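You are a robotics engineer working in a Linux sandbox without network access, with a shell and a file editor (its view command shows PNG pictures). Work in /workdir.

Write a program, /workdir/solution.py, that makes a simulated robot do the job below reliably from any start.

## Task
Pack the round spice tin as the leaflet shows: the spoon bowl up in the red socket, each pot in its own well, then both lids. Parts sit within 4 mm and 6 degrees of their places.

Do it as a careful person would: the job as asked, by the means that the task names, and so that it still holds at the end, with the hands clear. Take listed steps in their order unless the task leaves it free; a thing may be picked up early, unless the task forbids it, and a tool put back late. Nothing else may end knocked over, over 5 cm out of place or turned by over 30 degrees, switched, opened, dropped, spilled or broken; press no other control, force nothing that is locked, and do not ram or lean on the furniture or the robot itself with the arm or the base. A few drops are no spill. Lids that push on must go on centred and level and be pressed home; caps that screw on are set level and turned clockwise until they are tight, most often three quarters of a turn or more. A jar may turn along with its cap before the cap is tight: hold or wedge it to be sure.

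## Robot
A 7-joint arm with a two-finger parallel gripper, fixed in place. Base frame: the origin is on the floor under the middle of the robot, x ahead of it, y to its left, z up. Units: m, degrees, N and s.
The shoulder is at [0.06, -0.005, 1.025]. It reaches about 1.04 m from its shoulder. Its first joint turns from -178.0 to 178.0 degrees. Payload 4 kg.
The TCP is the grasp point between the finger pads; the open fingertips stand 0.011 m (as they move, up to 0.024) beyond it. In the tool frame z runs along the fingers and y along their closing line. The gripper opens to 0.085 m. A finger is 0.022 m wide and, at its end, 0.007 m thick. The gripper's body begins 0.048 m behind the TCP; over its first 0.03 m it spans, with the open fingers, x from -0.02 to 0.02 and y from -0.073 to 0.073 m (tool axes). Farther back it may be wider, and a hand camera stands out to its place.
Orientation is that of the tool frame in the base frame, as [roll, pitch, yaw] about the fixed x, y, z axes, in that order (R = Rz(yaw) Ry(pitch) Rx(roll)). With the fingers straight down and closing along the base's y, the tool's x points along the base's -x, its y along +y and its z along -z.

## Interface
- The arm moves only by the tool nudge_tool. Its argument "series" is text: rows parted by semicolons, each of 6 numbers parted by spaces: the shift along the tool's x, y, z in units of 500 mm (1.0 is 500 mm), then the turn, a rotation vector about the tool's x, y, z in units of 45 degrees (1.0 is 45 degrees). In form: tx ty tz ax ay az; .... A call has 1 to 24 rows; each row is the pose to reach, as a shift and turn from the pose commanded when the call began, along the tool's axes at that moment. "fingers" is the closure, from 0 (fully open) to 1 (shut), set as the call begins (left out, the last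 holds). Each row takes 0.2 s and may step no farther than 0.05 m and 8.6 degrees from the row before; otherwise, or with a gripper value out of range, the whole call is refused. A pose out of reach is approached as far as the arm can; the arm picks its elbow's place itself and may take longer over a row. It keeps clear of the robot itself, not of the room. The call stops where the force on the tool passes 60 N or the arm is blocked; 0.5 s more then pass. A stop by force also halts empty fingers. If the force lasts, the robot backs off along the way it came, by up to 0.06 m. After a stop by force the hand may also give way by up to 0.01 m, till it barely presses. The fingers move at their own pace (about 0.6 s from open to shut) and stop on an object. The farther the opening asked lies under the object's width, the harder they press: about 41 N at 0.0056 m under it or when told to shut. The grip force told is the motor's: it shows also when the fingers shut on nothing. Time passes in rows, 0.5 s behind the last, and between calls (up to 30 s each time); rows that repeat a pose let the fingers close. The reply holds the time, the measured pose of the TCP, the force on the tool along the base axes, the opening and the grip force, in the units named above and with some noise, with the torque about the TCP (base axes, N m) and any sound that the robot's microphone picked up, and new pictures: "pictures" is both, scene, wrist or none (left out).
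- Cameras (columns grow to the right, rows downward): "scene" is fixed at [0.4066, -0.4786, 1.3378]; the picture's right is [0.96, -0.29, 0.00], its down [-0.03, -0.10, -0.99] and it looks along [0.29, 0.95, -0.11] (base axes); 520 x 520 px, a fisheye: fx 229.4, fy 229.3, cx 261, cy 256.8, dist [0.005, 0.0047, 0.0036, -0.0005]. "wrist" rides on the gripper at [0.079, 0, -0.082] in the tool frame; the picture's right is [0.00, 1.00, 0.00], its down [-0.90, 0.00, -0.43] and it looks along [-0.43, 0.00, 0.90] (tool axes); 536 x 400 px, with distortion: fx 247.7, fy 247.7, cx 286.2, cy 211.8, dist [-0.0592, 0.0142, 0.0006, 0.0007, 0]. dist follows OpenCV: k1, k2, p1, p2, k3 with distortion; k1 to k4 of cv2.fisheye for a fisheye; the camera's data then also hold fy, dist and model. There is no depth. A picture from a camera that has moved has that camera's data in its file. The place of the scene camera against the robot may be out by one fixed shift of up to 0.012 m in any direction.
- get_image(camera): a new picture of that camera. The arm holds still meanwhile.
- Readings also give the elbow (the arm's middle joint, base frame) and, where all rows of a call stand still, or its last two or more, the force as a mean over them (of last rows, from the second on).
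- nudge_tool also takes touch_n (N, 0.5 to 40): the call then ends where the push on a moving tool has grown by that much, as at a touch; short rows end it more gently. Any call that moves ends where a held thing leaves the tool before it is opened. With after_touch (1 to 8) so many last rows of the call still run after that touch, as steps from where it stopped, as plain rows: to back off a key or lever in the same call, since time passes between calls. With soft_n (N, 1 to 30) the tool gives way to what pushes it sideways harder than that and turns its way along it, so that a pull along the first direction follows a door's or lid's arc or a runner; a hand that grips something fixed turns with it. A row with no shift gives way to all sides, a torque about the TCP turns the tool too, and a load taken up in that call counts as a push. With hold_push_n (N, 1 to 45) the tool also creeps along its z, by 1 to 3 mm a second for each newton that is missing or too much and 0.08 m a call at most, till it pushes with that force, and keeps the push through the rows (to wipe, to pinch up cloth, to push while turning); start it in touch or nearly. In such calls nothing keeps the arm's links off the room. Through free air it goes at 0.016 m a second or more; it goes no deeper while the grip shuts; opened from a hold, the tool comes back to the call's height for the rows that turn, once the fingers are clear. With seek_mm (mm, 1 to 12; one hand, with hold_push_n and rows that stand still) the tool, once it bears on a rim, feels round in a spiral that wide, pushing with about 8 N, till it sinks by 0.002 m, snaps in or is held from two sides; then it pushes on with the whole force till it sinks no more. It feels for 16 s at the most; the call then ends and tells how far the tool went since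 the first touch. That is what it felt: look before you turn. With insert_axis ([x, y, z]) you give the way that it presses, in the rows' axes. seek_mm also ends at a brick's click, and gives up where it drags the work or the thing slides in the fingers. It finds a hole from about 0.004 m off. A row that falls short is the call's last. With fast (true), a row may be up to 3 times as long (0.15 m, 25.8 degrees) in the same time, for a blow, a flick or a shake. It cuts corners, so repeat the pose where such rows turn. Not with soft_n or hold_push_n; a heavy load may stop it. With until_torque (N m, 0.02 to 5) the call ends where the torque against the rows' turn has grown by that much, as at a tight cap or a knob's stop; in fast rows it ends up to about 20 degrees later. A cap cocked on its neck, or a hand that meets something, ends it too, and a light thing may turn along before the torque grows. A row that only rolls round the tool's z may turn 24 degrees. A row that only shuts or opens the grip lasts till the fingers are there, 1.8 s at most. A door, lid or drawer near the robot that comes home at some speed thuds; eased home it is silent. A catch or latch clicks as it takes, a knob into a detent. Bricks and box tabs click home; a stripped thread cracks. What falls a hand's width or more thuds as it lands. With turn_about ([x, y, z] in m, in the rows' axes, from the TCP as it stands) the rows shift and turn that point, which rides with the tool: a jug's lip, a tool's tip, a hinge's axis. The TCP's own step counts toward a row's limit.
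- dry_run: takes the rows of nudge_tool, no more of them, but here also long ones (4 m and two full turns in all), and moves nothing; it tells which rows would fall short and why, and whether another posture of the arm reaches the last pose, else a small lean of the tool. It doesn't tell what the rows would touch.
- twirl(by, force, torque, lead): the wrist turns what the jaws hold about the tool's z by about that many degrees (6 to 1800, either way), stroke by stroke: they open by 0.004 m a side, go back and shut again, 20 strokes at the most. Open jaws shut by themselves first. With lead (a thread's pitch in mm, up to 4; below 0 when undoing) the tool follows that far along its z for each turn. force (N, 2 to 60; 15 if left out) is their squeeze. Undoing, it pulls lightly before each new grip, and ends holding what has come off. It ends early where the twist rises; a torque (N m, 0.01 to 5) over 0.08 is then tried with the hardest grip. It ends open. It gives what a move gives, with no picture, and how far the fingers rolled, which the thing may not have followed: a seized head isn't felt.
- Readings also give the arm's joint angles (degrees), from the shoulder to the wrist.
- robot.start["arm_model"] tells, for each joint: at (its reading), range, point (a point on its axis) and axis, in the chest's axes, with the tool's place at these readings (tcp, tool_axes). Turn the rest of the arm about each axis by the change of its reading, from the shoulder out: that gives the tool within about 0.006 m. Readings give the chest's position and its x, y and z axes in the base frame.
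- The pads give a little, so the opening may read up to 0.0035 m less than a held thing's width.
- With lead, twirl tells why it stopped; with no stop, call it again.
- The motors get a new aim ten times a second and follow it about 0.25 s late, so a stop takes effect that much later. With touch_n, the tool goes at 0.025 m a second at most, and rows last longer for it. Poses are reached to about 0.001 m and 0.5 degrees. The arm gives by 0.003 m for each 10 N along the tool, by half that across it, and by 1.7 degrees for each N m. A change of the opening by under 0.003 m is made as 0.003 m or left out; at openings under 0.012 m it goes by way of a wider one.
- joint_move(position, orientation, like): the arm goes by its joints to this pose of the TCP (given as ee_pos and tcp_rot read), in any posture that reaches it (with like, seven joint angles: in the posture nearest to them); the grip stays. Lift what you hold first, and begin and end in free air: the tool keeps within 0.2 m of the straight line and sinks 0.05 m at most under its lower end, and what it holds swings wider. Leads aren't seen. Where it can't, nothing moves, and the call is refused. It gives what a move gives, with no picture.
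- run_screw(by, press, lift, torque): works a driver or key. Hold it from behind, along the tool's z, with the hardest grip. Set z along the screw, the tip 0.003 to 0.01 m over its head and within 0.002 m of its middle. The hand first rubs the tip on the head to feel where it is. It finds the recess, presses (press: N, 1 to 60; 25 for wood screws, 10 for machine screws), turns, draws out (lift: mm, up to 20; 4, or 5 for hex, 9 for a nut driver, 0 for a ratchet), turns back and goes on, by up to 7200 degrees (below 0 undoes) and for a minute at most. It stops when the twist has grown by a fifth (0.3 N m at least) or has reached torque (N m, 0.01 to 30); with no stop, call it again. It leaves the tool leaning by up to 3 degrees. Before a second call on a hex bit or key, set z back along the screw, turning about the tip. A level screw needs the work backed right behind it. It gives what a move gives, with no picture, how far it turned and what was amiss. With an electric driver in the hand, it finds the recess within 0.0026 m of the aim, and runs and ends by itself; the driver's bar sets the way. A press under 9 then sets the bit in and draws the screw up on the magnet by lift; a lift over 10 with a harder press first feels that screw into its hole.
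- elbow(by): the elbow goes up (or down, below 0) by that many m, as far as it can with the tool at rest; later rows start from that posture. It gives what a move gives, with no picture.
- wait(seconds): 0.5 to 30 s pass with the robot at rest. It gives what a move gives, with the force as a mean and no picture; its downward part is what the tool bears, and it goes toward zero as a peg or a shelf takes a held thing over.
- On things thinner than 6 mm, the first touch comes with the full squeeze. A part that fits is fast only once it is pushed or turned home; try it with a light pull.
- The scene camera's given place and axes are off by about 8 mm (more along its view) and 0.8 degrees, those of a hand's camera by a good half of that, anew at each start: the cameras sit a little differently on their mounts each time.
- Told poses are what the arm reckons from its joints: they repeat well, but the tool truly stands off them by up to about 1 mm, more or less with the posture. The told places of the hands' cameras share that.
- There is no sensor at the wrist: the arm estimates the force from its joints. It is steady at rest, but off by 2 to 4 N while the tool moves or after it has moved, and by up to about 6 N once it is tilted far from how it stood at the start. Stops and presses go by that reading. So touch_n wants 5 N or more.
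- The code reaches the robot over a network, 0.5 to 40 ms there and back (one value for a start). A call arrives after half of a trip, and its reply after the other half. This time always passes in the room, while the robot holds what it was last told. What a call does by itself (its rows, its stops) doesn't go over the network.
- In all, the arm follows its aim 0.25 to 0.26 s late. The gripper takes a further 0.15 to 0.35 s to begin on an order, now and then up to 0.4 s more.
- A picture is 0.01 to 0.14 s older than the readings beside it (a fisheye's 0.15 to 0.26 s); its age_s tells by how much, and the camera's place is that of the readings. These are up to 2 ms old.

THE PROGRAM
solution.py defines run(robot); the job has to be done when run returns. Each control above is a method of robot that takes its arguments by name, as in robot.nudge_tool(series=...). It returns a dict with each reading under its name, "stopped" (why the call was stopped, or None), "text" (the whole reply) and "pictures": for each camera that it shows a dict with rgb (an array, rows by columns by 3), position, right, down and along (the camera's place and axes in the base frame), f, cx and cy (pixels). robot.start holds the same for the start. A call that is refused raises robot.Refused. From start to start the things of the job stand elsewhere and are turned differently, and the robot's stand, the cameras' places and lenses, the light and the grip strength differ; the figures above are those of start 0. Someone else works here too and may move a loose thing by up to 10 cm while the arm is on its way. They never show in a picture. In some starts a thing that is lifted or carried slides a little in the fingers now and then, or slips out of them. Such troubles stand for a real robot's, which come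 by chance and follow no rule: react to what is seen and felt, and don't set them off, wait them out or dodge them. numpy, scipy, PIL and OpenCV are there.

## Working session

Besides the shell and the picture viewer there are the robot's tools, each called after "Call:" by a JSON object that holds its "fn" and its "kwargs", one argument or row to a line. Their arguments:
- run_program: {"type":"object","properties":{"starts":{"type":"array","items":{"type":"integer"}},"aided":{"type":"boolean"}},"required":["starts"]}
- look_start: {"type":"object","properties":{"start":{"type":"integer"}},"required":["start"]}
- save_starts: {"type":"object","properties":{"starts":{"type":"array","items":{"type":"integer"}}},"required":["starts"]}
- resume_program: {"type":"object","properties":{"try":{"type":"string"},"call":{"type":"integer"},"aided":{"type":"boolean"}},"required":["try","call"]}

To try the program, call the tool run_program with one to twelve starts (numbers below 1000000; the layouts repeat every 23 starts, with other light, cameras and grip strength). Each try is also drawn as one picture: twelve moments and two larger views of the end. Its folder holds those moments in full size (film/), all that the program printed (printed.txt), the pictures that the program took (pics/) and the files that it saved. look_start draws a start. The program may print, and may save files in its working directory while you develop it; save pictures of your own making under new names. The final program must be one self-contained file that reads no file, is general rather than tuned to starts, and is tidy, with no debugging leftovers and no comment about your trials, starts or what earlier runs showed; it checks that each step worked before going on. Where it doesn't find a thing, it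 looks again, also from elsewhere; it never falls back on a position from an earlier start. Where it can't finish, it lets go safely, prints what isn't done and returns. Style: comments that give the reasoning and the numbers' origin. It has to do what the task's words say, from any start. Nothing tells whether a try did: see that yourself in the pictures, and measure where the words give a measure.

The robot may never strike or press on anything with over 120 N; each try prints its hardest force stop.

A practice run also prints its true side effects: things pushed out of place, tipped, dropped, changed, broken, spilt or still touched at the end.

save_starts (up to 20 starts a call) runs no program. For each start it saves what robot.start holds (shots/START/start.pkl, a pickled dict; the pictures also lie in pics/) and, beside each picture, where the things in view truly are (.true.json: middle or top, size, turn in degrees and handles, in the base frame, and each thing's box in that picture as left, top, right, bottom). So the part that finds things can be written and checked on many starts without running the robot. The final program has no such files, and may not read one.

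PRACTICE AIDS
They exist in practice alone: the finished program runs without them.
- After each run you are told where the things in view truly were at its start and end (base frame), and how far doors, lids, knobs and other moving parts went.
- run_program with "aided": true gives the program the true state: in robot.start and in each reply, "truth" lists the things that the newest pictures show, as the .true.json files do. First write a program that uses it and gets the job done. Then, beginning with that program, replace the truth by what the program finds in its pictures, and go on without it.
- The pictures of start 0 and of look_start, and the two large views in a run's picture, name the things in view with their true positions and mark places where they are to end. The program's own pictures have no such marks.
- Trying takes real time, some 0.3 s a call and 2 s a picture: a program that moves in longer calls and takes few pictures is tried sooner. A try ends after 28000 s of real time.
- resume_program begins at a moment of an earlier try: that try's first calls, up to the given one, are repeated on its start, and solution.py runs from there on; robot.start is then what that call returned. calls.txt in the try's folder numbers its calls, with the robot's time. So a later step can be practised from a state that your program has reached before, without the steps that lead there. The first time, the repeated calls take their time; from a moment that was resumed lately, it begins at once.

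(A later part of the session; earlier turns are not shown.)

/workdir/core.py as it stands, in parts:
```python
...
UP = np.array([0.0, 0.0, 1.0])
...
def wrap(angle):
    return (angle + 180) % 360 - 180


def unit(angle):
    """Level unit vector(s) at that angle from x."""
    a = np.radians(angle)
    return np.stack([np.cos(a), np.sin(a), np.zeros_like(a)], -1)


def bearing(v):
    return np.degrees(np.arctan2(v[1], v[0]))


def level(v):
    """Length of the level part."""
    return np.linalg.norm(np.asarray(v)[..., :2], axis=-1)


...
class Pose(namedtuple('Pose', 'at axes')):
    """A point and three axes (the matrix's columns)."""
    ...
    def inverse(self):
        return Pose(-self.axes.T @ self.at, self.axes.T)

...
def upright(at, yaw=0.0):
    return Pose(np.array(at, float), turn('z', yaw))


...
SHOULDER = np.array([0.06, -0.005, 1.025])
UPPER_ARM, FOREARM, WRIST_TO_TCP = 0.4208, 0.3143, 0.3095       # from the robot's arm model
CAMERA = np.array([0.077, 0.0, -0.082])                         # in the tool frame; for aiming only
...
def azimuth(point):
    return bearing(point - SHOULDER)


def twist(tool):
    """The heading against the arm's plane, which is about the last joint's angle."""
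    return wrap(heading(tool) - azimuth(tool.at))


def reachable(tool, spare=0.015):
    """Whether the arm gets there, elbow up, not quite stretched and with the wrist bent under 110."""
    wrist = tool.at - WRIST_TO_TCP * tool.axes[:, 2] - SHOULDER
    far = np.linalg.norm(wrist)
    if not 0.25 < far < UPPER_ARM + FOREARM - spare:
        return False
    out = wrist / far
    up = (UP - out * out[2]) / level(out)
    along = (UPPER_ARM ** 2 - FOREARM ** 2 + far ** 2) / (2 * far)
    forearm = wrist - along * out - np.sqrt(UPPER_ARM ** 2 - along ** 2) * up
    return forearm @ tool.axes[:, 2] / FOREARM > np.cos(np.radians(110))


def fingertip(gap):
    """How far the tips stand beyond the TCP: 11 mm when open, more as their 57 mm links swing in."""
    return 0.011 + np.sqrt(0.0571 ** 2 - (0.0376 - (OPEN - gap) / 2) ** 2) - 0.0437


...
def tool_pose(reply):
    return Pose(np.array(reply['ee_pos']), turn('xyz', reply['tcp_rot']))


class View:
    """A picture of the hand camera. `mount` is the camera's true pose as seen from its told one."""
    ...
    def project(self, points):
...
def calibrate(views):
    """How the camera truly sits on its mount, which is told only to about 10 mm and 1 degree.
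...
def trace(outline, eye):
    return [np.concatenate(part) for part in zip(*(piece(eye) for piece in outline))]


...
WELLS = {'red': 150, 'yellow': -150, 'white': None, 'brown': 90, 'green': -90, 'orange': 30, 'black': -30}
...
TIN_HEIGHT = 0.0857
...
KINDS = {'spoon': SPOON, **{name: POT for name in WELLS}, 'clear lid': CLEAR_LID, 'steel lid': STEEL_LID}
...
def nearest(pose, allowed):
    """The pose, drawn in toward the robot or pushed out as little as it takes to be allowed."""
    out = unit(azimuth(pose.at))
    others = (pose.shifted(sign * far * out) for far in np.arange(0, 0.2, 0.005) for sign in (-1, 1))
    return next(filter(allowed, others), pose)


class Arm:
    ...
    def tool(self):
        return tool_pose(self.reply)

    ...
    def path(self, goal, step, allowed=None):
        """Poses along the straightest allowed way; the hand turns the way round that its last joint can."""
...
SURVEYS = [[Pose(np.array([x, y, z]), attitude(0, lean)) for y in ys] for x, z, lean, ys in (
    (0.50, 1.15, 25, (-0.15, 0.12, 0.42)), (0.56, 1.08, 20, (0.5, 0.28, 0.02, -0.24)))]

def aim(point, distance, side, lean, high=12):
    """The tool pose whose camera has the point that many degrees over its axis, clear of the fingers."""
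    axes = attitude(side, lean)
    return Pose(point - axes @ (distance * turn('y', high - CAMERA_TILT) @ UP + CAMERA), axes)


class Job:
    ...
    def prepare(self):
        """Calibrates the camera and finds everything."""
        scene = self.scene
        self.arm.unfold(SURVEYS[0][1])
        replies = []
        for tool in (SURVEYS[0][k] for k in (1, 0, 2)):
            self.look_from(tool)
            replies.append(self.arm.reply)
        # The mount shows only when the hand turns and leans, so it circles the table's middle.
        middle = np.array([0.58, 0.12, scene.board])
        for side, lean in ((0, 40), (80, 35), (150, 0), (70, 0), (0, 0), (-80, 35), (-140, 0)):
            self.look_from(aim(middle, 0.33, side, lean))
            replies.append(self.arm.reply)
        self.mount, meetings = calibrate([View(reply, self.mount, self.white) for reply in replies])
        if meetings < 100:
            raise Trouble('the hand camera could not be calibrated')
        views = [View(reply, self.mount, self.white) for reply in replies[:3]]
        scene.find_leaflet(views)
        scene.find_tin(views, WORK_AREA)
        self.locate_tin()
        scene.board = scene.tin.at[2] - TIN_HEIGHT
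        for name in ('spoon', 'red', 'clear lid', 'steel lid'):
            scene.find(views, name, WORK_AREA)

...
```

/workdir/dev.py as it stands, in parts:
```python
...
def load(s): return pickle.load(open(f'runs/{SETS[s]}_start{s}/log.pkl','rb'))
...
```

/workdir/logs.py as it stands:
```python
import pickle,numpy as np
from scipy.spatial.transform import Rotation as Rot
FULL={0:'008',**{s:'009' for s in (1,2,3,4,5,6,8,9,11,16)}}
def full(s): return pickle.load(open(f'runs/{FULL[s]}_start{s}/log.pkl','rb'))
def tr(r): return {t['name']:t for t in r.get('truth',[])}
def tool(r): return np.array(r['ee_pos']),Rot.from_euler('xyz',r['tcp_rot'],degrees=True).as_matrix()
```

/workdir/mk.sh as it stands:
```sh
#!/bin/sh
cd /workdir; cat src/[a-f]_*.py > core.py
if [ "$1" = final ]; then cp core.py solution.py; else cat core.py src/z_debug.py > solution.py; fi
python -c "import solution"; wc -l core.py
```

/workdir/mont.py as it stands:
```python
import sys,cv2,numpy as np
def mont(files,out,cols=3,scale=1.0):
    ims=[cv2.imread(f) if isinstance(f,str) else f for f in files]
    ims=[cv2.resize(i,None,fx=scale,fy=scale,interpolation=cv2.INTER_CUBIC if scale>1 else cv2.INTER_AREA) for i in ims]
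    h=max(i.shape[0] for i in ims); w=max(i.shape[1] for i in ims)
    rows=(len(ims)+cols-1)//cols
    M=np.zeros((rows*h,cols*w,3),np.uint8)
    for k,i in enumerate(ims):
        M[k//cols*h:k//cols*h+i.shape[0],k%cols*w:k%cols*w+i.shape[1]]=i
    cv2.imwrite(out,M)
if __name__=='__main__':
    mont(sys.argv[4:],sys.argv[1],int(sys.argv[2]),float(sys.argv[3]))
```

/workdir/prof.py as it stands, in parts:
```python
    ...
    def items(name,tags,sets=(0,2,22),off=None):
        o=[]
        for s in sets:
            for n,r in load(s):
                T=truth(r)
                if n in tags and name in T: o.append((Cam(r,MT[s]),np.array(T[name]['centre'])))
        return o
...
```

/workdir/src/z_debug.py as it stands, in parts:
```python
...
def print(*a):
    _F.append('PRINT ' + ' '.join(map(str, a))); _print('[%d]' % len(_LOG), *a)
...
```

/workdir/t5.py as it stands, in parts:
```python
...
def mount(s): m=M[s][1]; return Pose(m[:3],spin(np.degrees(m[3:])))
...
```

```bash
cd /workdir && cat runs/011_start0/full.txt; python - <<'E'
import pickle
st,L=pickle.load(open('runs/011_start0/log.pkl','rb'))
for k,kw,r,w in L: print(r['tcp_rot'],r['joint angles'])
print(L[-1][2]['text'][:1500]); print([(j['range']) for j in st['arm_model']['joints']] if 'joints' in st['arm_model'] else st['arm_model'])
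E
```

```text
1 _run_module_as_main>_run_code><module>>prepare>unfold t8.8 [0.5003, 0.1199, 1.1497] gap85.1 F[-3.3, 1.9, -0.6]   
2 <module>>prepare>look_from>travel>move t10.0 [0.5003, 0.1199, 1.1502] gap85.1 F[-2.9, 0.5, -0.4]   PIC
3 <module>>prepare>look_from>travel>move t12.4 [0.4985, -0.1503, 1.1504] gap85.1 F[-0.6, 0.0, 0.2]   PIC
4 <module>>prepare>look_from>travel>move t16.4 [0.5, 0.4203, 1.1506] gap85.1 F[-2.4, 1.3, -0.8]   PIC
5 <module>>prepare>look_from>travel>move t19.4 [0.4276, 0.1199, 0.9713] gap85.1 F[-1.2, 0.7, -0.2]   PIC
6 <module>>prepare>look_from>travel>move t24.8 [0.5565, -0.015, 0.9839] gap85.1 F[-2.8, 1.6, 0.1]   PIC
7 <module>>prepare>look_from>travel>move t27.8 [0.5804, 0.1196, 1.0287] gap85.1 F[-1.0, -0.2, -0.8]   PIC
8 <module>>prepare>look_from>travel>move t30.9 [0.5799, 0.1196, 1.0273] gap85.1 F[-1.5, 1.0, -0.6]   PIC
9 <module>>prepare>look_from>travel>move t33.7 [0.5795, 0.1202, 1.0285] gap85.1 F[-0.9, 1.1, -0.9]   PIC
10 <module>>prepare>look_from>travel>move t36.0 [0.5654, 0.2021, 1.0018] gap85.1 F[-1.3, -1.4, -1.5]   PIC
11 <module>>prepare>look_from>travel>move t36.7 [0.5654, 0.2018, 1.0016] gap85.1 F[-1.5, -1.7, -1.1]   PIC
12 <module>>prepare>look_from>travel>move t37.5 [0.5654, 0.2018, 1.0018] gap85.1 F[-1.3, -1.8, -1.0]   PIC
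13 <module>>prepare>look_from>travel>move t38.3 [0.5654, 0.2018, 1.0017] gap85.1 F[-1.5, -1.7, -1.1]   PIC
14 <module>>prepare>look_from>travel>move t39.0 [0.5654, 0.2018, 1.0017] gap85.1 F[-1.6, -1.7, -1.1]   PIC
PRINT Stopped: the arm did not get there. Not done: spoon, red, yellow, white, brown, green, orange, black, clear lid, steel lid.
[-180.0, -24.9, 0.3] [21.3, 2.4, 0.5, 90.2, 9.4, 64.1, -22.9]
[180.0, -24.9, -0.2] [21.5, 2.5, 0.5, 90.1, 9.7, 64.4, -23.7]
[179.9, -25.3, -0.1] [-4.3, 3.2, 23.7, 89.7, -14.0, 65.1, 31.0]
[180.0, -24.9, -0.3] [50.2, 30.4, -7.0, 51.9, 24.1, 83.7, -55.7]
[179.9, -40.1, 0.4] [38.1, -0.1, 3.1, 139.0, 74.4, 22.4, -101.1]
[-179.8, -35.1, 80.0] [123.4, -82.4, 62.7, 86.4, 58.4, 91.7, 40.2]
[179.8, 0.0, 150.0] [158.4, -57.8, 86.5, 67.9, 60.6, 104.2, 98.9]
[-179.9, 0.3, 69.8] [159.0, -50.4, 100.8, 67.6, 49.7, 96.6, 24.8]
[180.0, -0.1, 0.1] [161.2, -43.4, 115.4, 68.0, 38.4, 89.8, -37.9]
[-179.9, -21.1, -48.8] [175.4, -56.6, 92.8, 77.9, 75.2, 105.1, -119.4]
[179.9, -21.2, -48.6] [175.5, -56.6, 93.0, 77.9, 75.1, 105.2, -119.2]
[179.9, -21.2, -48.6] [175.5, -56.5, 93.0, 77.9, 75.1, 105.2, -119.2]
[179.9, -21.2, -48.6] [175.5, -56.6, 93.0, 77.9, 75.1, 105.2, -119.2]
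[179.9, -21.2, -48.6] [175.5, -56.6, 93.0, 77.9, 75.1, 105.2, -119.1]
time_s: 39.0
ee_pos: [0.5654, 0.2018, 1.0017]
tcp_rot: [179.9, -21.2, -48.6]
force: [-1.6, -1.7, -1.1]
ft_torque: [0.16, -0.32, 0.08]
finger_gap: 0.0851
finger_force: 0.0
joint angles: [175.5, -56.6, 93.0, 77.9, 75.1, 105.2, -119.1]
elbow: [0.407, -0.0149, 1.262]
out of reach, approached as far as the arm can: row 1 (row 1: joint 1 at its end (1 is at the shoulder); short by 0.011 m and 7.0 degrees)
joints allow a turn about the tool's z of: [50.0, -290.0]
chest position: [0.0001, -0.0, 1.0248]
chest axes: [[1.0, 0.0, 0.0], [0.0, 1.0, 0.0], [0.0, 0.0, 1.0]]
{'at': [-1.02, 17.36, -41.74, 83.5, 11.53, 83.5, 139.28], 'range': [[-175.0, 175.0], [-126.0, 126.0], [-175.0, 175.0], [2.0, 145.0], [-175.0, 175.0], [-117.0, 117.0], [-175.0, 175.0]], 'point': [[0.06, 0.0, -0.1284], [0.0599, -0.0054, 0.0], [0.1225, -0.0129, 0.2008], [0.1813, -0.0092, 0.4029], [0.3343, 0.1308, 0.3806], [0.4139, 0.1996, 0.3686], [0.4138, 0.1997, 0.2011]], 'axis': [[0.0, 0.0, 1.0], [0.0177, 0.9998, 0.0], [-0.2983, 0.0053, -0.9545], [-0.6222, 0.7573, 0.1986], [-0.753, -0.6483, 0.1131], [-0.6525, 0.7578, 0.0001], [0.0, -0.0001, 1.0]], 'slides': [False, False, False, False, False, False, False], 'tcp': [0.4138, 0.1998, 0.0591], 'tool_axes': [[-1.0, -0.0001, 0.0], [-0.0001, 1.0, 0.0001], [0.0, 0.0001, -1.0]]}
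```

```bash
cd /workdir && python - <<'E'
from logs import *
from core import *
for s in FULL:
    L=full(s); J=np.array([r['joint angles'] for n,r in L]); 
    az=np.array([azimuth(tool_pose(r)((0,0,-WRIST_TO_TCP))) for n,r in L]); d=wrap(J[:,0]-az)
    print(s,'J1-az first',np.round(d[:12]).astype(int),'later range',d[12:].min().round(),d[12:].max().round(),'J2 min',J[8:,1].min(),'J6',J[:,5].min(),J[:,5].max(),'J7',J[:,6].min(),J[:,6].max(),'J5',J[:,4].min(),J[:,4].max())
E
grep -n "elbow" aided.py
```

```text
0 J1-az first [ 24   1  -4  -5 -18  -5  10  13 -15 -15 -15 -15] later range -38.0 -1.0 J2 min 12.7 J6 35.6 97.6 J7 -147.9 94.2 J5 -14.4 52.4
1 J1-az first [ 22  -1  -4  -6 -15  -5   7  12  -8  -9  -9  -9] later range -32.0 -2.0 J2 min 18.4 J6 29.3 98.2 J7 -147.0 101.2 J5 -14.4 50.6
2 J1-az first [ 29   5   0  -1 -16  -3  13  14 -15 -15 -14 -14] later range -37.0 -1.0 J2 min 10.8 J6 39.8 95.0 J7 -147.0 128.6 J5 -14.6 51.3
3 J1-az first [ 23   0  -4  -6 -19  -6   7   9 -14 -14 -14 -14] later range -38.0 -6.0 J2 min 16.2 J6 36.4 96.4 J7 -138.1 107.3 J5 -13.9 56.1
4 J1-az first [ 23   0  -4  -5 -11  -3   4  10  -7  -8  -8  -8] later range -31.0 -2.0 J2 min 25.2 J6 24.4 102.8 J7 -151.6 113.6 J5 -14.0 53.0
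5 J1-az first [ 22  -1  -4  -6 -16  -5   6   9 -14 -14 -14 -14] later range -32.0 -4.0 J2 min 19.9 J6 34.3 96.4 J7 -148.9 99.2 J5 -14.3 53.3
6 J1-az first [32  8  0 -1 -9 -2  6 15 -6 -7 -7 -7] later range -27.0 3.0 J2 min 21.9 J6 22.5 102.2 J7 -146.9 117.2 J5 -15.9 46.6
8 J1-az first [ 40  15   5   7  -8   0  11  22 -10 -10 -10 -10] later range -27.0 2.0 J2 min 19.3 J6 33.1 97.3 J7 -135.9 101.1 J5 -18.6 43.2
9 J1-az first [ 18  -4  -6  -9 -21  -8   6   6 -19 -18 -18 -18] later range -35.0 -7.0 J2 min 15.5 J6 41.7 96.0 J7 -145.5 90.2 J5 -13.7 52.1
11 J1-az first [ 20  -3  -5  -7 -12  -4   1   2 -10 -11 -11 -11] later range -29.0 -6.0 J2 min 27.3 J6 36.1 106.3 J7 -155.1 104.2 J5 -13.7 55.9
16 J1-az first [ 39  15   5   8 -10   1  13  22 -10 -10 -10 -10] later range -29.0 3.0 J2 min 16.3 J6 33.6 98.1 J7 -140.6 92.8 J5 -19.0 42.5
42:                0 and print('   STOP',s.last['stopped'],round(e,4),round(ea,1),s.last['ee_pos'],s.last['force'],{k:v for k,v in s.last.items() if k not in ('stopped','text','time_s','ee_pos','tcp_rot','force','ft_torque','finger_gap','finger_force','joint angles','elbow','chest position','chest axes','truth','pictures',"joints allow a turn about the tool's z of")}); s.sync(); break
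```

```bash
cd /workdir && python - <<'E'
p='src/a_base.py'; s=open(p).read()
a=s.index("def reachable("); b=s.index("def fingertip(")
s=s[:a]+'''def reachable(tool, spare=0.015):
    """Whether the arm gets there elbow up, not quite stretched and with the wrist bent under 110.

    The upper arm has to lean forward: when it stands upright, the shoulder may flip over.
    """
    wrist = tool.at - WRIST_TO_TCP * tool.axes[:, 2] - SHOULDER
    far = np.linalg.norm(wrist)
    if not 0.3 < far < UPPER_ARM + FOREARM - spare:
        return False
    out = wrist / far
    along = (UPPER_ARM ** 2 - FOREARM ** 2 + far ** 2) / (2 * far)
    elbow = along * out + np.sqrt(UPPER_ARM ** 2 - along ** 2) * (UP - out * out[2]) / level(out)
    return (elbow @ unit(bearing(wrist)) > UPPER_ARM * np.sin(np.radians(5))
            and (wrist - elbow) @ tool.axes[:, 2] > FOREARM * np.cos(np.radians(110)))


'''+s[b:]
open(p,'w').write(s)
p='src/f_job.py'; s=open(p).read()
s=s.replace("(0.50, 1.15, 25, (-0.15, 0.12, 0.42)), (0.56, 1.08, 20, (0.5, 0.28, 0.02, -0.24)))]","(0.52, 1.14, 24, (-0.15, 0.12, 0.42)), (0.54, 1.07, 22, (0.47, 0.26, 0.02, -0.24)))]")
s=s.replace("((0, 40), (80, 35), (150, 0), (70, 0), (0, 0), (-80, 35), (-140, 0))","((0, 30), (70, 30), (140, 0), (70, 0), (0, -5), (-70, 30), (-130, 0))")
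s=s.replace("middle = np.array([0.58, 0.12, scene.board])","middle = np.array([0.6, 0.12, scene.board])")
open(p,'w').write(s)
E
./mk.sh; cat > t10.py <<'E'
from core import *
np.set_printoptions(precision=3,suppress=True,linewidth=200)
middle = np.array([0.6, 0.12, 0.789])
for t in SURVEYS[0]+SURVEYS[1]: print(t.at,reachable(t,0.01),twist(t))
for side, lean in ((0, 30), (70, 30), (140, 0), (70, 0), (0, -5), (-70, 30), (-130, 0)):
    t=aim(middle,0.33,side,lean); print(side,lean,t.at,reachable(t,0.01),twist(t), t(CAMERA), nearest(t,reachable).at)
E
python t10.py
```

```text
1062 core.py
[ 0.52 -0.15  1.14] True 17.495757877186435
[0.52 0.12 1.14] True -15.202408709176154
[0.52 0.42 1.14] True -42.735245451776564
[0.54 0.47 1.07] True -44.70002483769608
[0.54 0.26 1.07] True -28.902357036201806
[0.54 0.02 1.07] True -2.9814612199821795
[ 0.54 -0.24  1.07] True 26.08559977828142
0 30 [0.48  0.12  0.996] False -16.572557670234005 [0.506 0.12  1.105] [0.485 0.121 0.996]
70 30 [0.559 0.007 0.996] True 68.59095268473084 [0.568 0.031 1.105] [0.559 0.007 0.996]
140 0 [0.6   0.12  1.028] True 127.00983015562088 [0.541 0.169 1.11 ] [0.6   0.12  1.028]
70 0 [0.6   0.12  1.028] True 57.01200710167444 [0.626 0.192 1.11 ] [0.6   0.12  1.028]
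0 -5 [0.62  0.12  1.027] True -12.57621318016865 [0.704 0.12  1.102] [0.62  0.12  1.027]
-70 30 [0.559 0.233 0.996] True -95.47470690733105 [0.568 0.209 1.105] [0.559 0.233 0.996]
-130 0 [0.6   0.12  1.028] True -143.0658542158004 [0.551 0.061 1.11 ] [0.6   0.12  1.028]
```

Call:
{"fn": "run_program", "kwargs": {
  "starts": [0],
  "aided": true
}}

```text
start 0: the program ran to its end; ended at 511 s after 217 calls; force stops 0; side effects: none; picture: runs/012_start0/film.png
truly, at the start (base frame, m): round spice tin middle [0.568, 0.124, 0.832], turned -90.0 degrees; white spice pot middle [0.642, 0.279, 0.816], turned -90.0 degrees; yellow spice pot middle [0.518, -0.028, 0.816], turned -90.0 degrees; red spice pot middle [0.47, 0.366, 0.816], turned 100.0 degrees; green spice pot middle [0.494, 0.279, 0.816], turned -90.0 degrees; brown spice pot middle [0.638, 0.356, 0.816], turned -90.0 degrees; black spice pot middle [0.568, 0.274, 0.816], turned -90.0 degrees; orange spice pot middle [0.568, 0.351, 0.816], turned -90.0 degrees; brass spice spoon middle [0.618, -0.029, 0.822], turned -90.0 degrees; clear inner lid middle [0.568, 0.504, 0.798], turned -90.0 degrees; steel tin lid middle [0.564, -0.218, 0.807], turned -119.0 degrees; long blue board middle [0.568, 0.144, 0.784], turned -90.0 degrees; spoon rest middle [0.618, -0.028, 0.8], turned -90.0 degrees; spice leaflet middle [0.78, 0.34, 0.913], turned -90.0 degrees
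truly, at the end (base frame, m): round spice tin middle [0.568, 0.124, 0.832], turned -90.0 degrees; white spice pot middle [0.567, 0.124, 0.82], turned -101.0 degrees; yellow spice pot middle [0.621, 0.155, 0.82], turned -57.0 degrees; red spice pot middle [0.621, 0.094, 0.82], turned 28.0 degrees; green spice pot middle [0.494, 0.279, 0.816], turned -90.0 degrees; brown spice pot middle [0.569, 0.063, 0.82], turned 147.0 degrees; brass spice spoon middle [0.489, 0.124, 0.822], turned -91.0 degrees; clear inner lid middle [0.568, 0.504, 0.798], turned -90.0 degrees; steel tin lid middle [0.564, -0.218, 0.807], turned -119.0 degrees; spoon rest middle [0.618, -0.028, 0.8], turned -90.0 degrees; sponge middle [0.78, -0.21, 0.796]; teaspoon middle [0.795, -0.06, 0.787], turned -8.0 degrees
truly, parts that move: kettle lid turns from 0 (shut) to 82 (open) degrees: -0 at the start, -0 to -0 on the way, -0 at the end
solution.py:431: RuntimeWarning: invalid value encountered in divide
  across = np.cross(UP, eye) / level(eye)
solution.py:200: RuntimeWarning: invalid value encountered in cast
  cv2.fillConvexPoly(cover, cv2.convexHull(np.round(self.project(points)).astype(np.int32)), 1)
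[89] brown: it does not sit in its place
[105] brown: it does not sit in its place
[121] brown: it was not found
[148] brown: it does not sit in its place
[166] brown: it was not found
[183] brown: it was not found
[199] brown: it was not found
[216] brown: it was not found
[217] Stopped: brown could not be packed. Not done: brown, green, orange, black, clear lid, steel lid.
```

```bash
cd /workdir && sed -i 's/_run_module_as_main>//; s/_run_code>//; s/<module>>//' runs/012_start0/full.txt; head -190 runs/012_start0/full.txt | cut -c1-170
```

```text
1 prepare>unfold t8.7 [0.5197, 0.1197, 1.1406] gap85.1 F[-3.3, 2.3, -1.1]   
2 prepare>look_from>travel>move t9.9 [0.5201, 0.12, 1.139] gap85.1 F[-2.9, 1.5, -0.2]   PIC
3 prepare>look_from>travel>move t12.2 [0.5199, -0.1497, 1.1394] gap85.1 F[-0.9, -1.0, -0.3]   PIC
4 prepare>look_from>travel>move t16.2 [0.5203, 0.4199, 1.1406] gap85.1 F[-1.7, 0.4, -0.2]   PIC
5 prepare>look_from>travel>move t19.0 [0.4839, 0.1218, 0.9959] gap85.1 F[-1.7, 1.5, -0.7]   PIC
6 prepare>look_from>travel>move t22.7 [0.559, 0.007, 0.9951] gap85.1 F[-3.3, 1.6, -0.6]   PIC
7 prepare>look_from>travel>move t25.7 [0.6007, 0.1199, 1.0285] gap85.1 F[-0.5, -0.1, -1.6]   PIC
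8 prepare>look_from>travel>move t28.5 [0.6001, 0.1196, 1.028] gap85.1 F[-0.4, 0.7, -0.4]   PIC
9 prepare>look_from>travel>move t31.2 [0.6202, 0.1195, 1.0269] gap85.1 F[-1.0, 0.2, -0.5]   PIC
10 prepare>look_from>travel>move t34.2 [0.5583, 0.2328, 0.9957] gap85.1 F[-1.3, -1.1, -1.0]   PIC
11 prepare>look_from>travel>move t37.0 [0.6006, 0.1203, 1.0282] gap85.1 F[0.0, 1.6, -0.7]   PIC
12 prepare>locate_tin>look_down>look_from>travel>move t43.6 [0.5128, 0.1102, 0.9458] gap85.1 F[-1.0, 0.8, 0.1]   PIC
      fit orient_tin 0.50 [-0.1 -0.2 -0.2] [0.  0.  0.1]
   orient_tin True [-0.8  0.2 -0.7] tilt 0/0 yaw -89.9/-90.0
   find spoon True [-0.9  1.2 -0.7] tilt 0/2
   find red True [-0.6  0.5 -1.7] tilt 0/0
   find clear lid True [-0.8  0.6  1.3] tilt 0/0
   find steel lid True [-0.5  0.6 -0.7] tilt 0/0
13 pack>pick>locate>look_down>look_from>travel>move t47.1 [0.56, -0.0253, 0.9817] gap85.1 F[-1.8, 1.0, -1.2]   PIC
   find spoon True [-0.9  1.6 -0.7] tilt 0/2
   plan_grasp spoon lean 5 twist 2 gap 0.038
14 pack>pick>travel>move t49.0 [0.6201, -0.0278, 0.9642] gap38.5 F[-0.9, 0.0, -1.2]   
15 pack>pick>move t50.5 [0.6205, -0.0269, 0.8905] gap38.5 F[-1.5, -0.4, 1.2]   PIC
      fit confirm 0.39 [-0.5 -2.   0. ] [0. 0. 1.]
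   confirm spoon True [-1.4 -0.4 -0.7] tilt 0/2
16 pack>pick>move t51.5 [0.6197, -0.0293, 0.8826] gap38.5 F[-1.3, 0.1, -0.2]   
17 pack>pick>feel t53.6 [0.6194, -0.0294, 0.8604] gap38.5 F[-0.2, 1.5, 0.4]   
18 pack>pick>grip>fingers t55.6 [0.6194, -0.0294, 0.8604] gap14.8 F[-0.2, 1.4, 0.4]   
19 pack>pick>lift>move t57.5 [0.6196, -0.0295, 0.9641] gap14.8 F[-1.3, -0.7, -1.3]   
20 pack>place>line_up>travel>move t59.6 [0.4913, 0.1242, 0.964] gap14.8 F[-0.2, 0.2, -2.6]   PIC
      fit follow_load 0.69 [ 0.  -0.2 -0.9] [ 1.8 -0.7  0. ]
   follow_load spoon True [-1.2 -0.5 -2. ] tilt 2/2
      fit follow_tin 0.81 [ 0.3  0.1 -0.1] [0. 0. 0.]
   follow_tin True [-1.1  0.1 -0.7] tilt 0/0
21 pack>place>move t63.6 [0.4924, 0.1244, 0.965] gap14.8 F[-0.7, 0.8, -1.9]   
22 pack>place>feel t68.6 [0.4922, 0.1249, 0.8988] gap14.8 F[-0.4, 0.7, 1.5]   
23 pack>place>move t69.7 [0.4921, 0.1249, 0.899] gap14.8 F[-0.4, 0.6, 1.6]   PIC
      fit follow_load 0.67 [ 0.   0.  -0.1] [-0.1 -0.1 -0. ]
   follow_load spoon True [-2.   0.1 -2.1] tilt 0/1
      fit follow_tin 0.85 [-0.6  0.   0.2] [0. 0. 0.]
   follow_tin True [-0.5  0.1 -0.7] tilt 0/0
24 pack>place>move t70.7 [0.4923, 0.1247, 0.8965] gap14.8 F[-0.1, 1.1, -0.1]   
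25 pack>place>feel t73.1 [0.4924, 0.1247, 0.8712] gap14.8 F[-0.5, 1.1, 0.4]   
26 pack>place>let_go>fingers t74.8 [0.4923, 0.1246, 0.8711] gap25.5 F[-0.6, 1.4, 0.8]   
27 pack>place>let_go>lift>move t76.1 [0.4927, 0.1249, 0.9219] gap25.5 F[-1.8, 0.3, -1.0]   
28 pack>check>look_from>travel>move t78.1 [0.4927, 0.125, 0.922] gap84.7 F[-1.8, 0.3, -1.0]   PIC
      fit follow_tin 0.82 [ 0.   0.  -0.1] [0. 0. 0.]
   follow_tin True [-0.5  0.  -0.7] tilt 0/0
      fit in_place 0.41 [-1.6  0.1  0. ] [ 0.   0.  -2.2]
   in_place spoon True [-1.2  0.1 -0.7] tilt 0/0
29 pack>pick>locate>look_down>look_from>travel>move t80.3 [0.4283, 0.3296, 0.9676] gap84.7 F[-0.5, -0.5, 0.5]   PIC
   find red True [-1.   0.2 -2.1] tilt 0/0
   plan_grasp red lean 0 twist 0 gap 0.037
30 pack>pick>travel>move t82.6 [0.4695, 0.3657, 0.9607] gap37.4 F[-1.6, 0.0, 0.4]   
31 pack>pick>move t84.3 [0.4694, 0.3661, 0.8804] gap37.4 F[-1.4, 0.1, -0.4]   PIC
      fit confirm 0.63 [ 0.4 -0.2  0.7] [0. 0. 0.]
   confirm red True [-0.5  0.1 -1.5] tilt 0/0
32 pack>pick>move t85.3 [0.4693, 0.3661, 0.8746] gap37.4 F[-1.2, 0.1, 0.1]   
33 pack>pick>feel t87.5 [0.4697, 0.3662, 0.8513] gap37.4 F[-0.7, 1.2, 1.5]   
34 pack>pick>grip>fingers t89.6 [0.4697, 0.3663, 0.8512] gap14.8 F[-0.7, 1.1, 1.3]   
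35 pack>pick>lift>move t91.6 [0.4685, 0.366, 0.9607] gap14.8 F[-0.3, 0.2, -1.4]   
36 pack>place>line_up>travel>move t94.5 [0.6197, 0.0923, 0.9593] gap14.8 F[-0.6, 1.7, -1.8]   PIC
      fit follow_load 0.51 [0.1 0.1 0. ] [0. 0. 0.]
      fit follow_load 0.52 [0.4 0.1 0.5] [-0.2  0.4  0. ]
   follow_load red True [-0.3 -0.4 -2.4] tilt 0/0
      fit follow_tin 0.74 [ 0.3 -0.2  0.4] [0. 0. 0.]
   follow_tin True [-0.8  0.3 -0.7] tilt 0/0
37 pack>place>move t95.6 [0.62, 0.094, 0.9605] gap14.8 F[-0.4, 1.2, -2.2]   
38 pack>place>feel t100.7 [0.6205, 0.094, 0.8753] gap14.8 F[-1.6, 0.2, 1.5]   
39 pack>place>move t101.7 [0.6201, 0.0925, 0.8734] gap14.8 F[-1.3, 0.8, 1.4]   
40 pack>place>feel t104.1 [0.6205, 0.0941, 0.8551] gap14.8 F[-2.1, -0.1, 1.6] stopped in row 8: the force on the tool changed by as much as was asked; the commanded pose 
41 pack>place>let_go>fingers t106.0 [0.6206, 0.094, 0.8551] gap23.7 F[-1.6, 0.0, 0.7]   
42 pack>place>let_go>lift>move t107.6 [0.6196, 0.0942, 0.9202] gap23.7 F[0.0, -0.4, 0.0]   
43 pack>check>locate_tin>look_down>look_from>travel>move t109.7 [0.5133, 0.1113, 0.947] gap85.1 F[-0.8, -0.2, -0.8]   PIC
      fit orient_tin 0.43 [-0.2 -0.1 -0.2] [ 0.   0.  -0.1]
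   orient_tin True [-0.7 -0.1 -0.6] tilt 0/0 yaw -90.1/-90.0
      fit in_place 0.61 [-0.6  1.2 -1.4] [0. 0. 0.]
   in_place red True [-1.6  0.6 -1.5] tilt 0/0
44 pack>pick>locate>look_down>look_from>travel>move t111.6 [0.4612, -0.0246, 0.9685] gap85.1 F[-0.9, 1.5, -1.4]   PIC
   find yellow True [-1.3  0.8  0.1] tilt 0/0
   plan_grasp yellow lean 0 twist 0 gap 0.037
45 pack>pick>travel>move t113.3 [0.5168, -0.0274, 0.9598] gap36.6 F[-1.4, 0.6, -0.9]   
46 pack>pick>move t115.0 [0.5168, -0.0271, 0.8836] gap36.6 F[-0.9, 1.4, 0.2]   PIC
      fit confirm 0.69 [ 0.2 -0.4 -2.3] [0. 0. 0.]
   confirm yellow True [-1.1  0.4 -2.3] tilt 0/0
47 pack>pick>move t116.0 [0.5168, -0.0277, 0.8726] gap36.6 F[0.2, 0.6, 0.9]   
48 pack>pick>feel t118.2 [0.5175, -0.0272, 0.8514] gap36.6 F[-1.0, -0.3, 1.3]   
49 pack>pick>grip>fingers t120.3 [0.5175, -0.0273, 0.8513] gap14.8 F[-1.0, -0.2, 1.1]   
50 pack>pick>lift>move t122.2 [0.5171, -0.0276, 0.9613] gap14.8 F[-0.8, 1.0, -1.8]   
51 pack>place>line_up>travel>move t124.4 [0.6211, 0.1547, 0.9609] gap14.8 F[-1.0, -0.2, -1.3]   PIC
      fit follow_load 0.42 [ 0.2 -0.2 -0. ] [0. 0. 0.]
      fit follow_load 0.47 [ 1.3 -0.   2.1] [ 0.4  0.8 -0. ]
   follow_load yellow True [-0.1 -0.6 -2.7] tilt 0/0
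      fit follow_tin 0.69 [-0.  -0.2 -0.1] [0. 0. 0.]
   follow_tin True [-0.7  0.1 -0.6] tilt 0/0
52 pack>place>move t125.5 [0.6204, 0.1549, 0.9607] gap14.8 F[-0.2, -0.2, -0.7]   
53 pack>place>feel t130.6 [0.6208, 0.1548, 0.877] gap14.8 F[-0.7, 0.6, 0.2]   
54 pack>place>move t131.5 [0.62, 0.1551, 0.8742] gap14.8 F[-0.3, 0.4, 0.4]   
55 pack>place>feel t133.7 [0.6205, 0.1549, 0.8552] gap14.8 F[-1.8, 0.5, 4.8]   
56 pack>place>let_go>fingers t136.0 [0.6205, 0.1548, 0.8552] gap23.7 F[0.0, 0.5, 0.6]   
57 pack>place>let_go>lift>move t137.6 [0.6205, 0.1545, 0.9169] gap23.7 F[0.0, 0.7, -0.3]   
58 pack>place>let_go>lift>move t138.5 [0.6208, 0.1553, 0.9201] gap23.7 F[-0.7, 0.3, -0.8]   
59 pack>check>locate_tin>look_down>look_from>travel>move t140.1 [0.5127, 0.1101, 0.9472] gap85.1 F[-0.3, 0.8, -0.3]   PIC
      fit orient_tin 0.45 [ 0.2 -0.3 -0.8] [0.  0.  0.2]
   orient_tin True [-0.7  0.2 -0.6] tilt 0/0 yaw -89.9/-90.0
      fit in_place 0.68 [ 0.1  0.5 -3.8] [0. 0. 0.]
   in_place yellow True [-0.9  0.4 -4. ] tilt 0/0
60 pack>pick>locate>look_down>look_from>travel>move t142.2 [0.5911, 0.2553, 0.9678] gap85.1 F[-1.4, 0.0, -0.2]   PIC
   find white True [-0.5  0.5  0.7] tilt 0/0
   plan_grasp white lean 0 twist 0 gap 0.037
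61 pack>pick>travel>move t144.3 [0.6418, 0.2793, 0.9603] gap36.3 F[-2.4, 0.4, 0.0]   
62 pack>pick>move t146.0 [0.6415, 0.279, 0.8841] gap36.3 F[-1.0, -0.2, 0.7]   PIC
      fit confirm 0.77 [ 0.3 -0.1 -1.3] [0. 0. 0.]
   confirm white True [-0.2  0.4 -0.6] tilt 0/0
63 pack>pick>move t147.0 [0.6416, 0.2801, 0.8748] gap36.3 F[-0.2, -1.0, 1.0]   
64 pack>pick>feel t149.1 [0.6421, 0.2784, 0.8523] gap36.3 F[0.2, 1.6, 1.8]   
65 pack>pick>grip>fingers t151.1 [0.6421, 0.2784, 0.8522] gap14.8 F[-0.1, 1.5, 1.7]   
66 pack>pick>lift>move t153.0 [0.6418, 0.2789, 0.9609] gap14.8 F[-0.3, 0.4, -1.0]   
67 pack>place>line_up>travel>move t155.0 [0.5665, 0.1244, 0.9598] gap14.8 F[0.2, 0.4, -1.8]   PIC
      fit follow_load 0.51 [0.2 0.4 0. ] [0. 0. 0.]
      fit follow_load 0.54 [0.9 0.3 1.2] [ 0.5  1.  -0. ]
   follow_load white True [-0.3  0.8 -1. ] tilt 0/0
      fit follow_tin 0.76 [0.1 0.  0.1] [0. 0. 0.]
   follow_tin True [-0.8  0.2 -0.6] tilt 0/0
68 pack>place>move t156.0 [0.567, 0.1232, 0.9607] gap14.8 F[-0.5, 0.7, -1.7]   
69 pack>place>feel t161.2 [0.5675, 0.1243, 0.875] gap14.8 F[-1.0, 0.2, -0.3]   
70 pack>place>move t162.1 [0.5666, 0.1236, 0.8742] gap14.8 F[-0.1, 0.7, -0.8]   
71 pack>place>feel t164.3 [0.5668, 0.1239, 0.8561] gap14.8 F[-1.2, -0.8, 2.1] stopped in row 8: the force on the tool changed by as much as was asked; the commanded pose 
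72 pack>place>let_go>fingers t166.1 [0.5668, 0.1239, 0.8561] gap23.7 F[-0.8, -0.8, 1.6]   
73 pack>place>let_go>lift>move t167.6 [0.5677, 0.1238, 0.9203] gap23.7 F[-0.3, 0.3, -1.3]   
74 pack>check>locate_tin>look_down>look_from>travel>move t169.5 [0.5127, 0.1107, 0.9468] gap85.1 F[-1.1, 1.7, -1.5]   PIC
      fit orient_tin 0.53 [ 0.1 -0.3 -1.5] [ 0.   0.  -0.1]
   orient_tin True [-0.7  0.  -0.6] tilt 0/0 yaw -89.9/-90.0
      fit in_place 0.72 [-1.4  0.2 -3.2] [0. 0. 0.]
   in_place white True [-1.   0.3 -3.3] tilt 0/0
75 pack>pick>locate>look_down>look_from>travel>move t171.7 [0.591, 0.3299, 0.96] gap85.1 F[-1.5, -0.7, -0.2]   PIC
   find brown True [-0.2  0.8  1.2] tilt 0/0
   plan_grasp brown lean 5 twist 0 gap 0.037
76 pack>pick>travel>move t174.2 [0.6367, 0.3559, 0.9617] gap37.4 F[-2.3, 0.8, -0.5]   
77 pack>pick>move t175.9 [0.6363, 0.3563, 0.8847] gap37.4 F[-1.1, -1.2, 0.6]   PIC
      fit confirm 0.63 [ 0.2 -0.2 -1.5] [0. 0. 0.]
   confirm brown True [ 0.   0.6 -0.2] tilt 0/0
78 pack>pick>move t176.9 [0.6371, 0.3569, 0.8762] gap37.4 F[-0.6, 0.1, 0.7]   
79 pack>pick>feel t179.0 [0.6371, 0.355, 0.854] gap37.4 F[-0.4, 0.3, 1.0]   
80 pack>pick>grip>fingers t181.0 [0.6371, 0.3551, 0.854] gap14.8 F[-0.7, 0.4, 1.1]   
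81 pack>pick>lift>move t182.9 [0.6367, 0.3555, 0.9611] gap14.8 F[0.0, 0.1, -0.1]   
82 pack>place>line_up>travel>move t187.1 [0.5678, 0.0652, 0.9638] gap14.8 F[-0.4, 0.8, -1.8]   PIC
      fit follow_load 0.42 [ 0.  -0.2  0. ] [0. 0. 0.]
      fit follow_load 0.43 [-0.2 -0.1 -0.6] [-0.4 -0.1  0. ]
   follow_load brown True [-0.4 -0.6 -0.4] tilt 0/0
      fit follow_tin 0.61 [ 0.1 -0.1  0.1] [0. 0. 0.]
   follow_tin True [-0.8  0.2 -0.6] tilt 0/0
83 pack>place>move t188.1 [0.568, 0.0655, 0.9613] gap14.8 F[-0.6, 0.1, -0.7]   
84 pack>place>feel t193.3 [0.5666, 0.0639, 0.8764] gap14.8 F[0.2, -0.9, 0.0]   
85 pack>place>move t194.2 [0.5683, 0.0649, 0.8754] gap14.8 F[0.1, -0.3, -0.1]   
86 pack>place>feel t196.6 [0.5678, 0.0651, 0.8578] gap14.8 F[0.1, -0.3, 1.0] stopped in row 8: the force on the tool changed by as much as was asked; the commanded pose n
87 pack>place>let_go>fingers t198.5 [0.5678, 0.0651, 0.8578] gap23.7 F[0.7, -0.6, 0.6]   
88 pack>place>let_go>lift>move t200.1 [0.5674, 0.0648, 0.9215] gap23.7 F[-0.5, 0.8, -1.4]   
89 pack>check>locate_tin>look_down>look_from>travel>move t203.8 [0.5131, 0.1105, 0.9463] gap85.1 F[-0.5, 0.0, -1.2]   PIC
      fit orient_tin 0.48 [ 0.  -0.4 -1.4] [ 0.  0. -0.]
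   orient_tin True [-0.6  0.2 -0.8] tilt 0/0 yaw -89.9/-90.0
      fit in_place 0.46 [  0.2  -1.  -10.1] [0. 0. 0.]
   in_place brown False [-0.6 -0.7 -0.4] tilt 0/0
PRINT brown: it does not sit in its place
90 pack>recover>fingers t205.5 [0.5131, 0.1105, 0.9461] gap85.1 F[-0.4, 0.0, -1.0]   
91 pack>pick>locate>look_down>look_from>travel>move t206.8 [0.5122, 0.0559, 0.973] gap85.1 F[-1.7, 1.0, -0.9]   PIC
   find brown True [ 0.5  0.1 -0.7] tilt 0/0
   plan_grasp brown lean 0 twist 90 gap 0.037
92 pack>pick>travel>move t210.9 [0.5686, 0.0634, 0.9602] gap36.3 F[-0.8, -0.9, 0.5]   
93 pack>pick>move t212.4 [0.5684, 0.0644, 0.8865] gap36.3 F[-1.1, -0.3, -1.1]   PIC
      fit confirm 0.45 [-0.5  0.3 -0.3] [0. 0. 0.]
   confirm brown True [-0.   0.4 -1. ] tilt 0/0
94 pack>pick>move t213.4 [0.5677, 0.0641, 0.878] gap36.3 F[-0.4, 0.3, 0.1]   
95 pack>pick>feel t215.6 [0.5682, 0.065, 0.8563] gap36.3 F[-2.2, -0.3, 0.4]   
96 pack>pick>grip>fingers t217.7 [0.5682, 0.0651, 0.8562] gap14.8 F[-2.2, -0.2, 0.3]   
97 pack>pick>lift>move t219.6 [0.5686, 0.0649, 0.9612] gap14.8 F[0.1, 0.2, -2.0]   
98 pack>place>line_up>travel>move t221.0 [0.5666, 0.0642, 0.96] gap14.8 F[1.7, -0.1, -1.2]   PIC
      fit follow_load 0.37 [0.3 0.  0. ] [0. 0. 0.]
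      fit follow_load 0.42 [-3.6 -0.2 -0.8] [ 0.4 -8.2  0. ]
   follow_load brown True [-0.3  0.8 -2.2] tilt 0/1
      fit follow_tin 0.74 [-0.1  0.1  0.1] [0. 0. 0.]
   follow_tin True [-0.6  0.1 -0.8] tilt 0/0
99 pack>place>move t222.0 [0.5679, 0.0639, 0.96] gap14.8 F[0.9, 0.1, -0.7]   
100 pack>place>feel t227.2 [0.567, 0.0623, 0.8758] gap14.8 F[-1.0, 0.4, 1.4]   
101 pack>place>move t228.1 [0.5676, 0.0637, 0.8745] gap14.8 F[-1.1, -0.6, 0.9]   
102 pack>place>feel t230.5 [0.5673, 0.0641, 0.8561] gap14.8 F[-2.2, 1.4, 0.6] stopped in row 8: the force on the tool changed by as much as was asked; the commanded pose 
103 pack>place>let_go>fingers t232.4 [0.5673, 0.0641, 0.8561] gap23.7 F[-1.9, 1.3, 0.2]   
104 pack>place>let_go>lift>move t234.0 [0.5672, 0.0637, 0.9206] gap23.7 F[-0.3, 1.3, -1.4]   
105 pack>check>locate_tin>look_down>look_from>travel>move t236.9 [0.5139, 0.1105, 0.9462] gap84.7 F[-1.7, 0.5, -0.8]   PIC
      fit orient_tin 0.47 [ 0.2 -0.4 -2. ] [0.  0.  0.2]
```

```bash
cd /workdir && cat > rl.py <<'E'
"""helpers on new-style logs"""
import pickle,glob,cv2,numpy as np
from core import *
from mont import mont
np.set_printoptions(precision=2,suppress=True,linewidth=200)
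TN = {'spoon': 'brass spice spoon', 'clear lid': 'clear inner lid', 'steel lid': 'steel tin lid', 'tin': 'round spice tin', **{c: c + ' spice pot' for c in WELLS}}
class Run:
    def __init__(s,name):
        s.dir=glob.glob('/workdir/runs/%s*'%name)[0]; s.start,s.L=pickle.load(open(s.dir+'/log.pkl','rb')); s.pics=[i+1 for i,l in enumerate(s.L) if l[2].get('pictures')]; s._m=None
    def reply(s,n):
        r=dict(s.L[n-1][2]); r['pictures']={c:{**p,'rgb':cv2.imdecode(p['rgb'],1)} for c,p in r['pictures'].items()}; return r
    def where(s,n): return s.L[n-1][3]
    def calib(s):
        if s._m is None:
            import os
            f=s.dir+'/mount.pkl'
            if os.path.exists(f): a,b,s.white=pickle.load(open(f,'rb')); s._m=Pose(a,b)
            else:
                I=upright((0,0,0)); w=View(s.reply(s.pics[0]),I).white
                s._m=calibrate([View(s.reply(n),I,w) for n in s.pics[:10]])[0]; s.white=w; pickle.dump((s._m.at,s._m.axes,w),open(f,'wb'))
        return s._m
    def view(s,n): return View(s.reply(n),s.calib(),s.white)
    def truth(s,n):
        T={}
        for l in s.L[:n]: T.update({t['name']:t for t in l[2].get('truth',[])})
        return T
    def tpose(s,n,name):
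        t=s.truth(n)[TN[name]]; foot=TIN_HEIGHT if name=='tin' else KINDS[name].foot
        return upright(np.array(t['centre'])+(foot-t['size'][2]/2)*UP,t.get('yaw',0)+(-90 if name=='tin' else 90))
def draw(v,items=(),k=2,gain=True):
    im=v.image.astype(np.float32)
    if gain: im=255*np.clip(im/np.percentile(im,99),0,1)**0.8
    im=cv2.resize(im.astype(np.uint8),None,fx=k,fy=k,interpolation=cv2.INTER_CUBIC)
    for j,(ol,p) in enumerate(items):
        for u in v.project(p(trace(ol,p.inverse()(v.camera.at))[0])): cv2.circle(im,tuple(np.round((u+.5)*k-.5).astype(int).tolist()),1,[(255,0,255),(0,255,0),(0,255,255),(255,255,0)][j%4],-1)
    return im
def save(ims,out,cols=2):
    h=max(i.shape[0] for i in ims); w=max(i.shape[1] for i in ims); rows=-(-len(ims)//cols); M=np.zeros((rows*h,cols*w,3),np.uint8)
    for j,i in enumerate(ims): M[j//cols*h:j//cols*h+i.shape[0],j%cols*w:j%cols*w+i.shape[1]]=i
    cv2.imwrite(out,M[...,::-1])
E
python - <<'E'
from rl import *
R=Run('012')
save([draw(R.view(n),k=1.5) for n in (28,89,106+1 if 107 in R.pics else 105,R.pics[-2])],'v/a.png')
E
sed -n 190,235p runs/012_start0/full.txt | cut -c1-150
```

```text
      fit orient_tin 0.47 [ 0.2 -0.4 -2. ] [0.  0.  0.2]
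   orient_tin True [-0.5  0.1 -0.8] tilt 0/0 yaw -89.8/-90.0
      fit in_place 0.48 [-0.6 -1.8 -8.8] [0. 0. 0.]
   in_place brown False [-0.3  0.6 -1.1] tilt 0/0
PRINT brown: it does not sit in its place
106 pack>recover>fingers t238.6 [0.514, 0.1105, 0.946] gap84.7 F[-1.5, 0.3, -0.9]   
107 pack>pick>locate>look_down>look_from>travel>move t239.9 [0.512, 0.0564, 0.9721] gap84.7 F[-0.5, 1.6, -0.6]   PIC
   find brown False [-0.3  0.6 -1.1] tilt 0/0
108 pack>pick>locate>look_from>travel>move t242.5 [0.5198, -0.15, 1.1404] gap84.7 F[-1.4, -0.5, -0.6]   PIC
109 pack>pick>locate>look_from>travel>move t244.8 [0.5196, 0.1203, 1.14] gap84.7 F[-2.2, -1.0, -2.0]   PIC
110 pack>pick>locate>look_from>travel>move t247.4 [0.5193, 0.42, 1.1397] gap84.7 F[-1.6, -0.4, -0.9]   PIC
   find brown False 
111 pack>pick>locate>look_from>travel>move t249.6 [0.5404, 0.4704, 1.0706] gap84.7 F[-2.5, -1.2, 0.2]   PIC
112 pack>pick>locate>look_from>travel>move t251.8 [0.539, 0.2595, 1.0701] gap84.7 F[-1.2, 0.9, -0.9]   PIC
113 pack>pick>locate>look_from>travel>move t253.9 [0.5397, 0.0202, 1.0717] gap84.7 F[-1.2, 0.2, -1.5]   PIC
114 pack>pick>locate>look_from>travel>move t256.3 [0.54, -0.2396, 1.0706] gap84.7 F[-1.2, 0.7, -0.2]   PIC
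   find brown False 
115 pack>pick>locate>look_from>travel>move t258.7 [0.5195, -0.1503, 1.1403] gap84.7 F[-1.8, -2.1, -1.6]   PIC
116 pack>pick>locate>look_from>travel>move t261.1 [0.5199, 0.1202, 1.1396] gap84.7 F[-1.4, -1.0, -0.5]   PIC
117 pack>pick>locate>look_from>travel>move t263.6 [0.5193, 0.4199, 1.1394] gap84.7 F[-1.8, 0.8, -0.8]   PIC
   find brown False 
118 pack>pick>locate>look_from>travel>move t265.8 [0.5404, 0.4701, 1.0703] gap84.7 F[-2.1, -0.1, -0.8]   PIC
119 pack>pick>locate>look_from>travel>move t268.0 [0.5394, 0.2599, 1.0698] gap84.7 F[-1.3, 0.6, -0.2]   PIC
120 pack>pick>locate>look_from>travel>move t270.1 [0.5392, 0.0199, 1.0701] gap84.7 F[-2.1, 0.8, -1.0]   PIC
121 pack>pick>locate>look_from>travel>move t272.5 [0.5389, -0.2401, 1.0689] gap84.7 F[-2.2, 0.4, -0.7]   PIC
   find brown False 
PRINT brown: it was not found
122 pack>recover>fingers t274.9 [0.5389, -0.2397, 1.069] gap84.7 F[-2.2, 0.3, -0.7]   
123 pack>pick>locate>look_from>travel>move t276.4 [0.5203, -0.1498, 1.141] gap84.7 F[-2.0, -0.6, -1.2]   PIC
124 pack>pick>locate>look_from>travel>move t278.8 [0.5202, 0.1194, 1.1408] gap84.7 F[-1.2, -1.3, -0.2]   PIC
125 pack>pick>locate>look_from>travel>move t281.4 [0.5199, 0.4199, 1.1398] gap84.7 F[-1.7, 0.4, -0.7]   PIC
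   find brown True [-0.7  0.2 -0.8] tilt 0/0
126 pack>pick>locate>look_down>look_from>travel>move t285.1 [0.5107, 0.0554, 0.9726] gap84.7 F[-0.1, 1.0, -1.4]   PIC
   find brown False [-0.7  0.2 -0.8] tilt 0/0
127 pack>pick>locate>look_from>travel>move t288.5 [0.54, 0.4704, 1.0707] gap84.7 F[-1.9, -0.3, -0.8]   PIC
128 pack>pick>locate>look_from>travel>move t290.6 [0.5408, 0.2604, 1.0703] gap84.7 F[-1.9, 0.8, -1.6]   PIC
129 pack>pick>locate>look_from>travel>move t293.0 [0.5418, 0.0194, 1.0702] gap84.7 F[-1.7, 0.5, -1.1]   PIC
130 pack>pick>locate>look_from>travel>move t295.4 [0.5391, -0.24, 1.0699] gap84.7 F[-1.7, 1.1, -0.8]   PIC
   find brown False 
131 pack>pick>locate>look_from>travel>move t297.7 [0.5199, -0.1493, 1.1399] gap84.7 F[-0.3, -0.1, -1.1]   PIC
132 pack>pick>locate>look_from>travel>move t300.1 [0.5195, 0.1195, 1.1411] gap84.7 F[-0.7, -1.0, 0.2]   PIC
133 pack>pick>locate>look_from>travel>move t302.7 [0.5198, 0.4206, 1.1403] gap84.7 F[-1.5, 0.3, -0.8]   PIC
   find brown True [-0.7  0.2 -1.3] tilt 0/0
134 pack>pick>locate>look_down>look_from>travel>move t306.5 [0.5132, 0.0552, 0.9721] gap84.7 F[-1.2, 1.1, -0.7]   PIC
   find brown True [-0.8  0.4  2.4] tilt 0/0
   plan_grasp brown lean 0 twist 75 gap 0.037
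```

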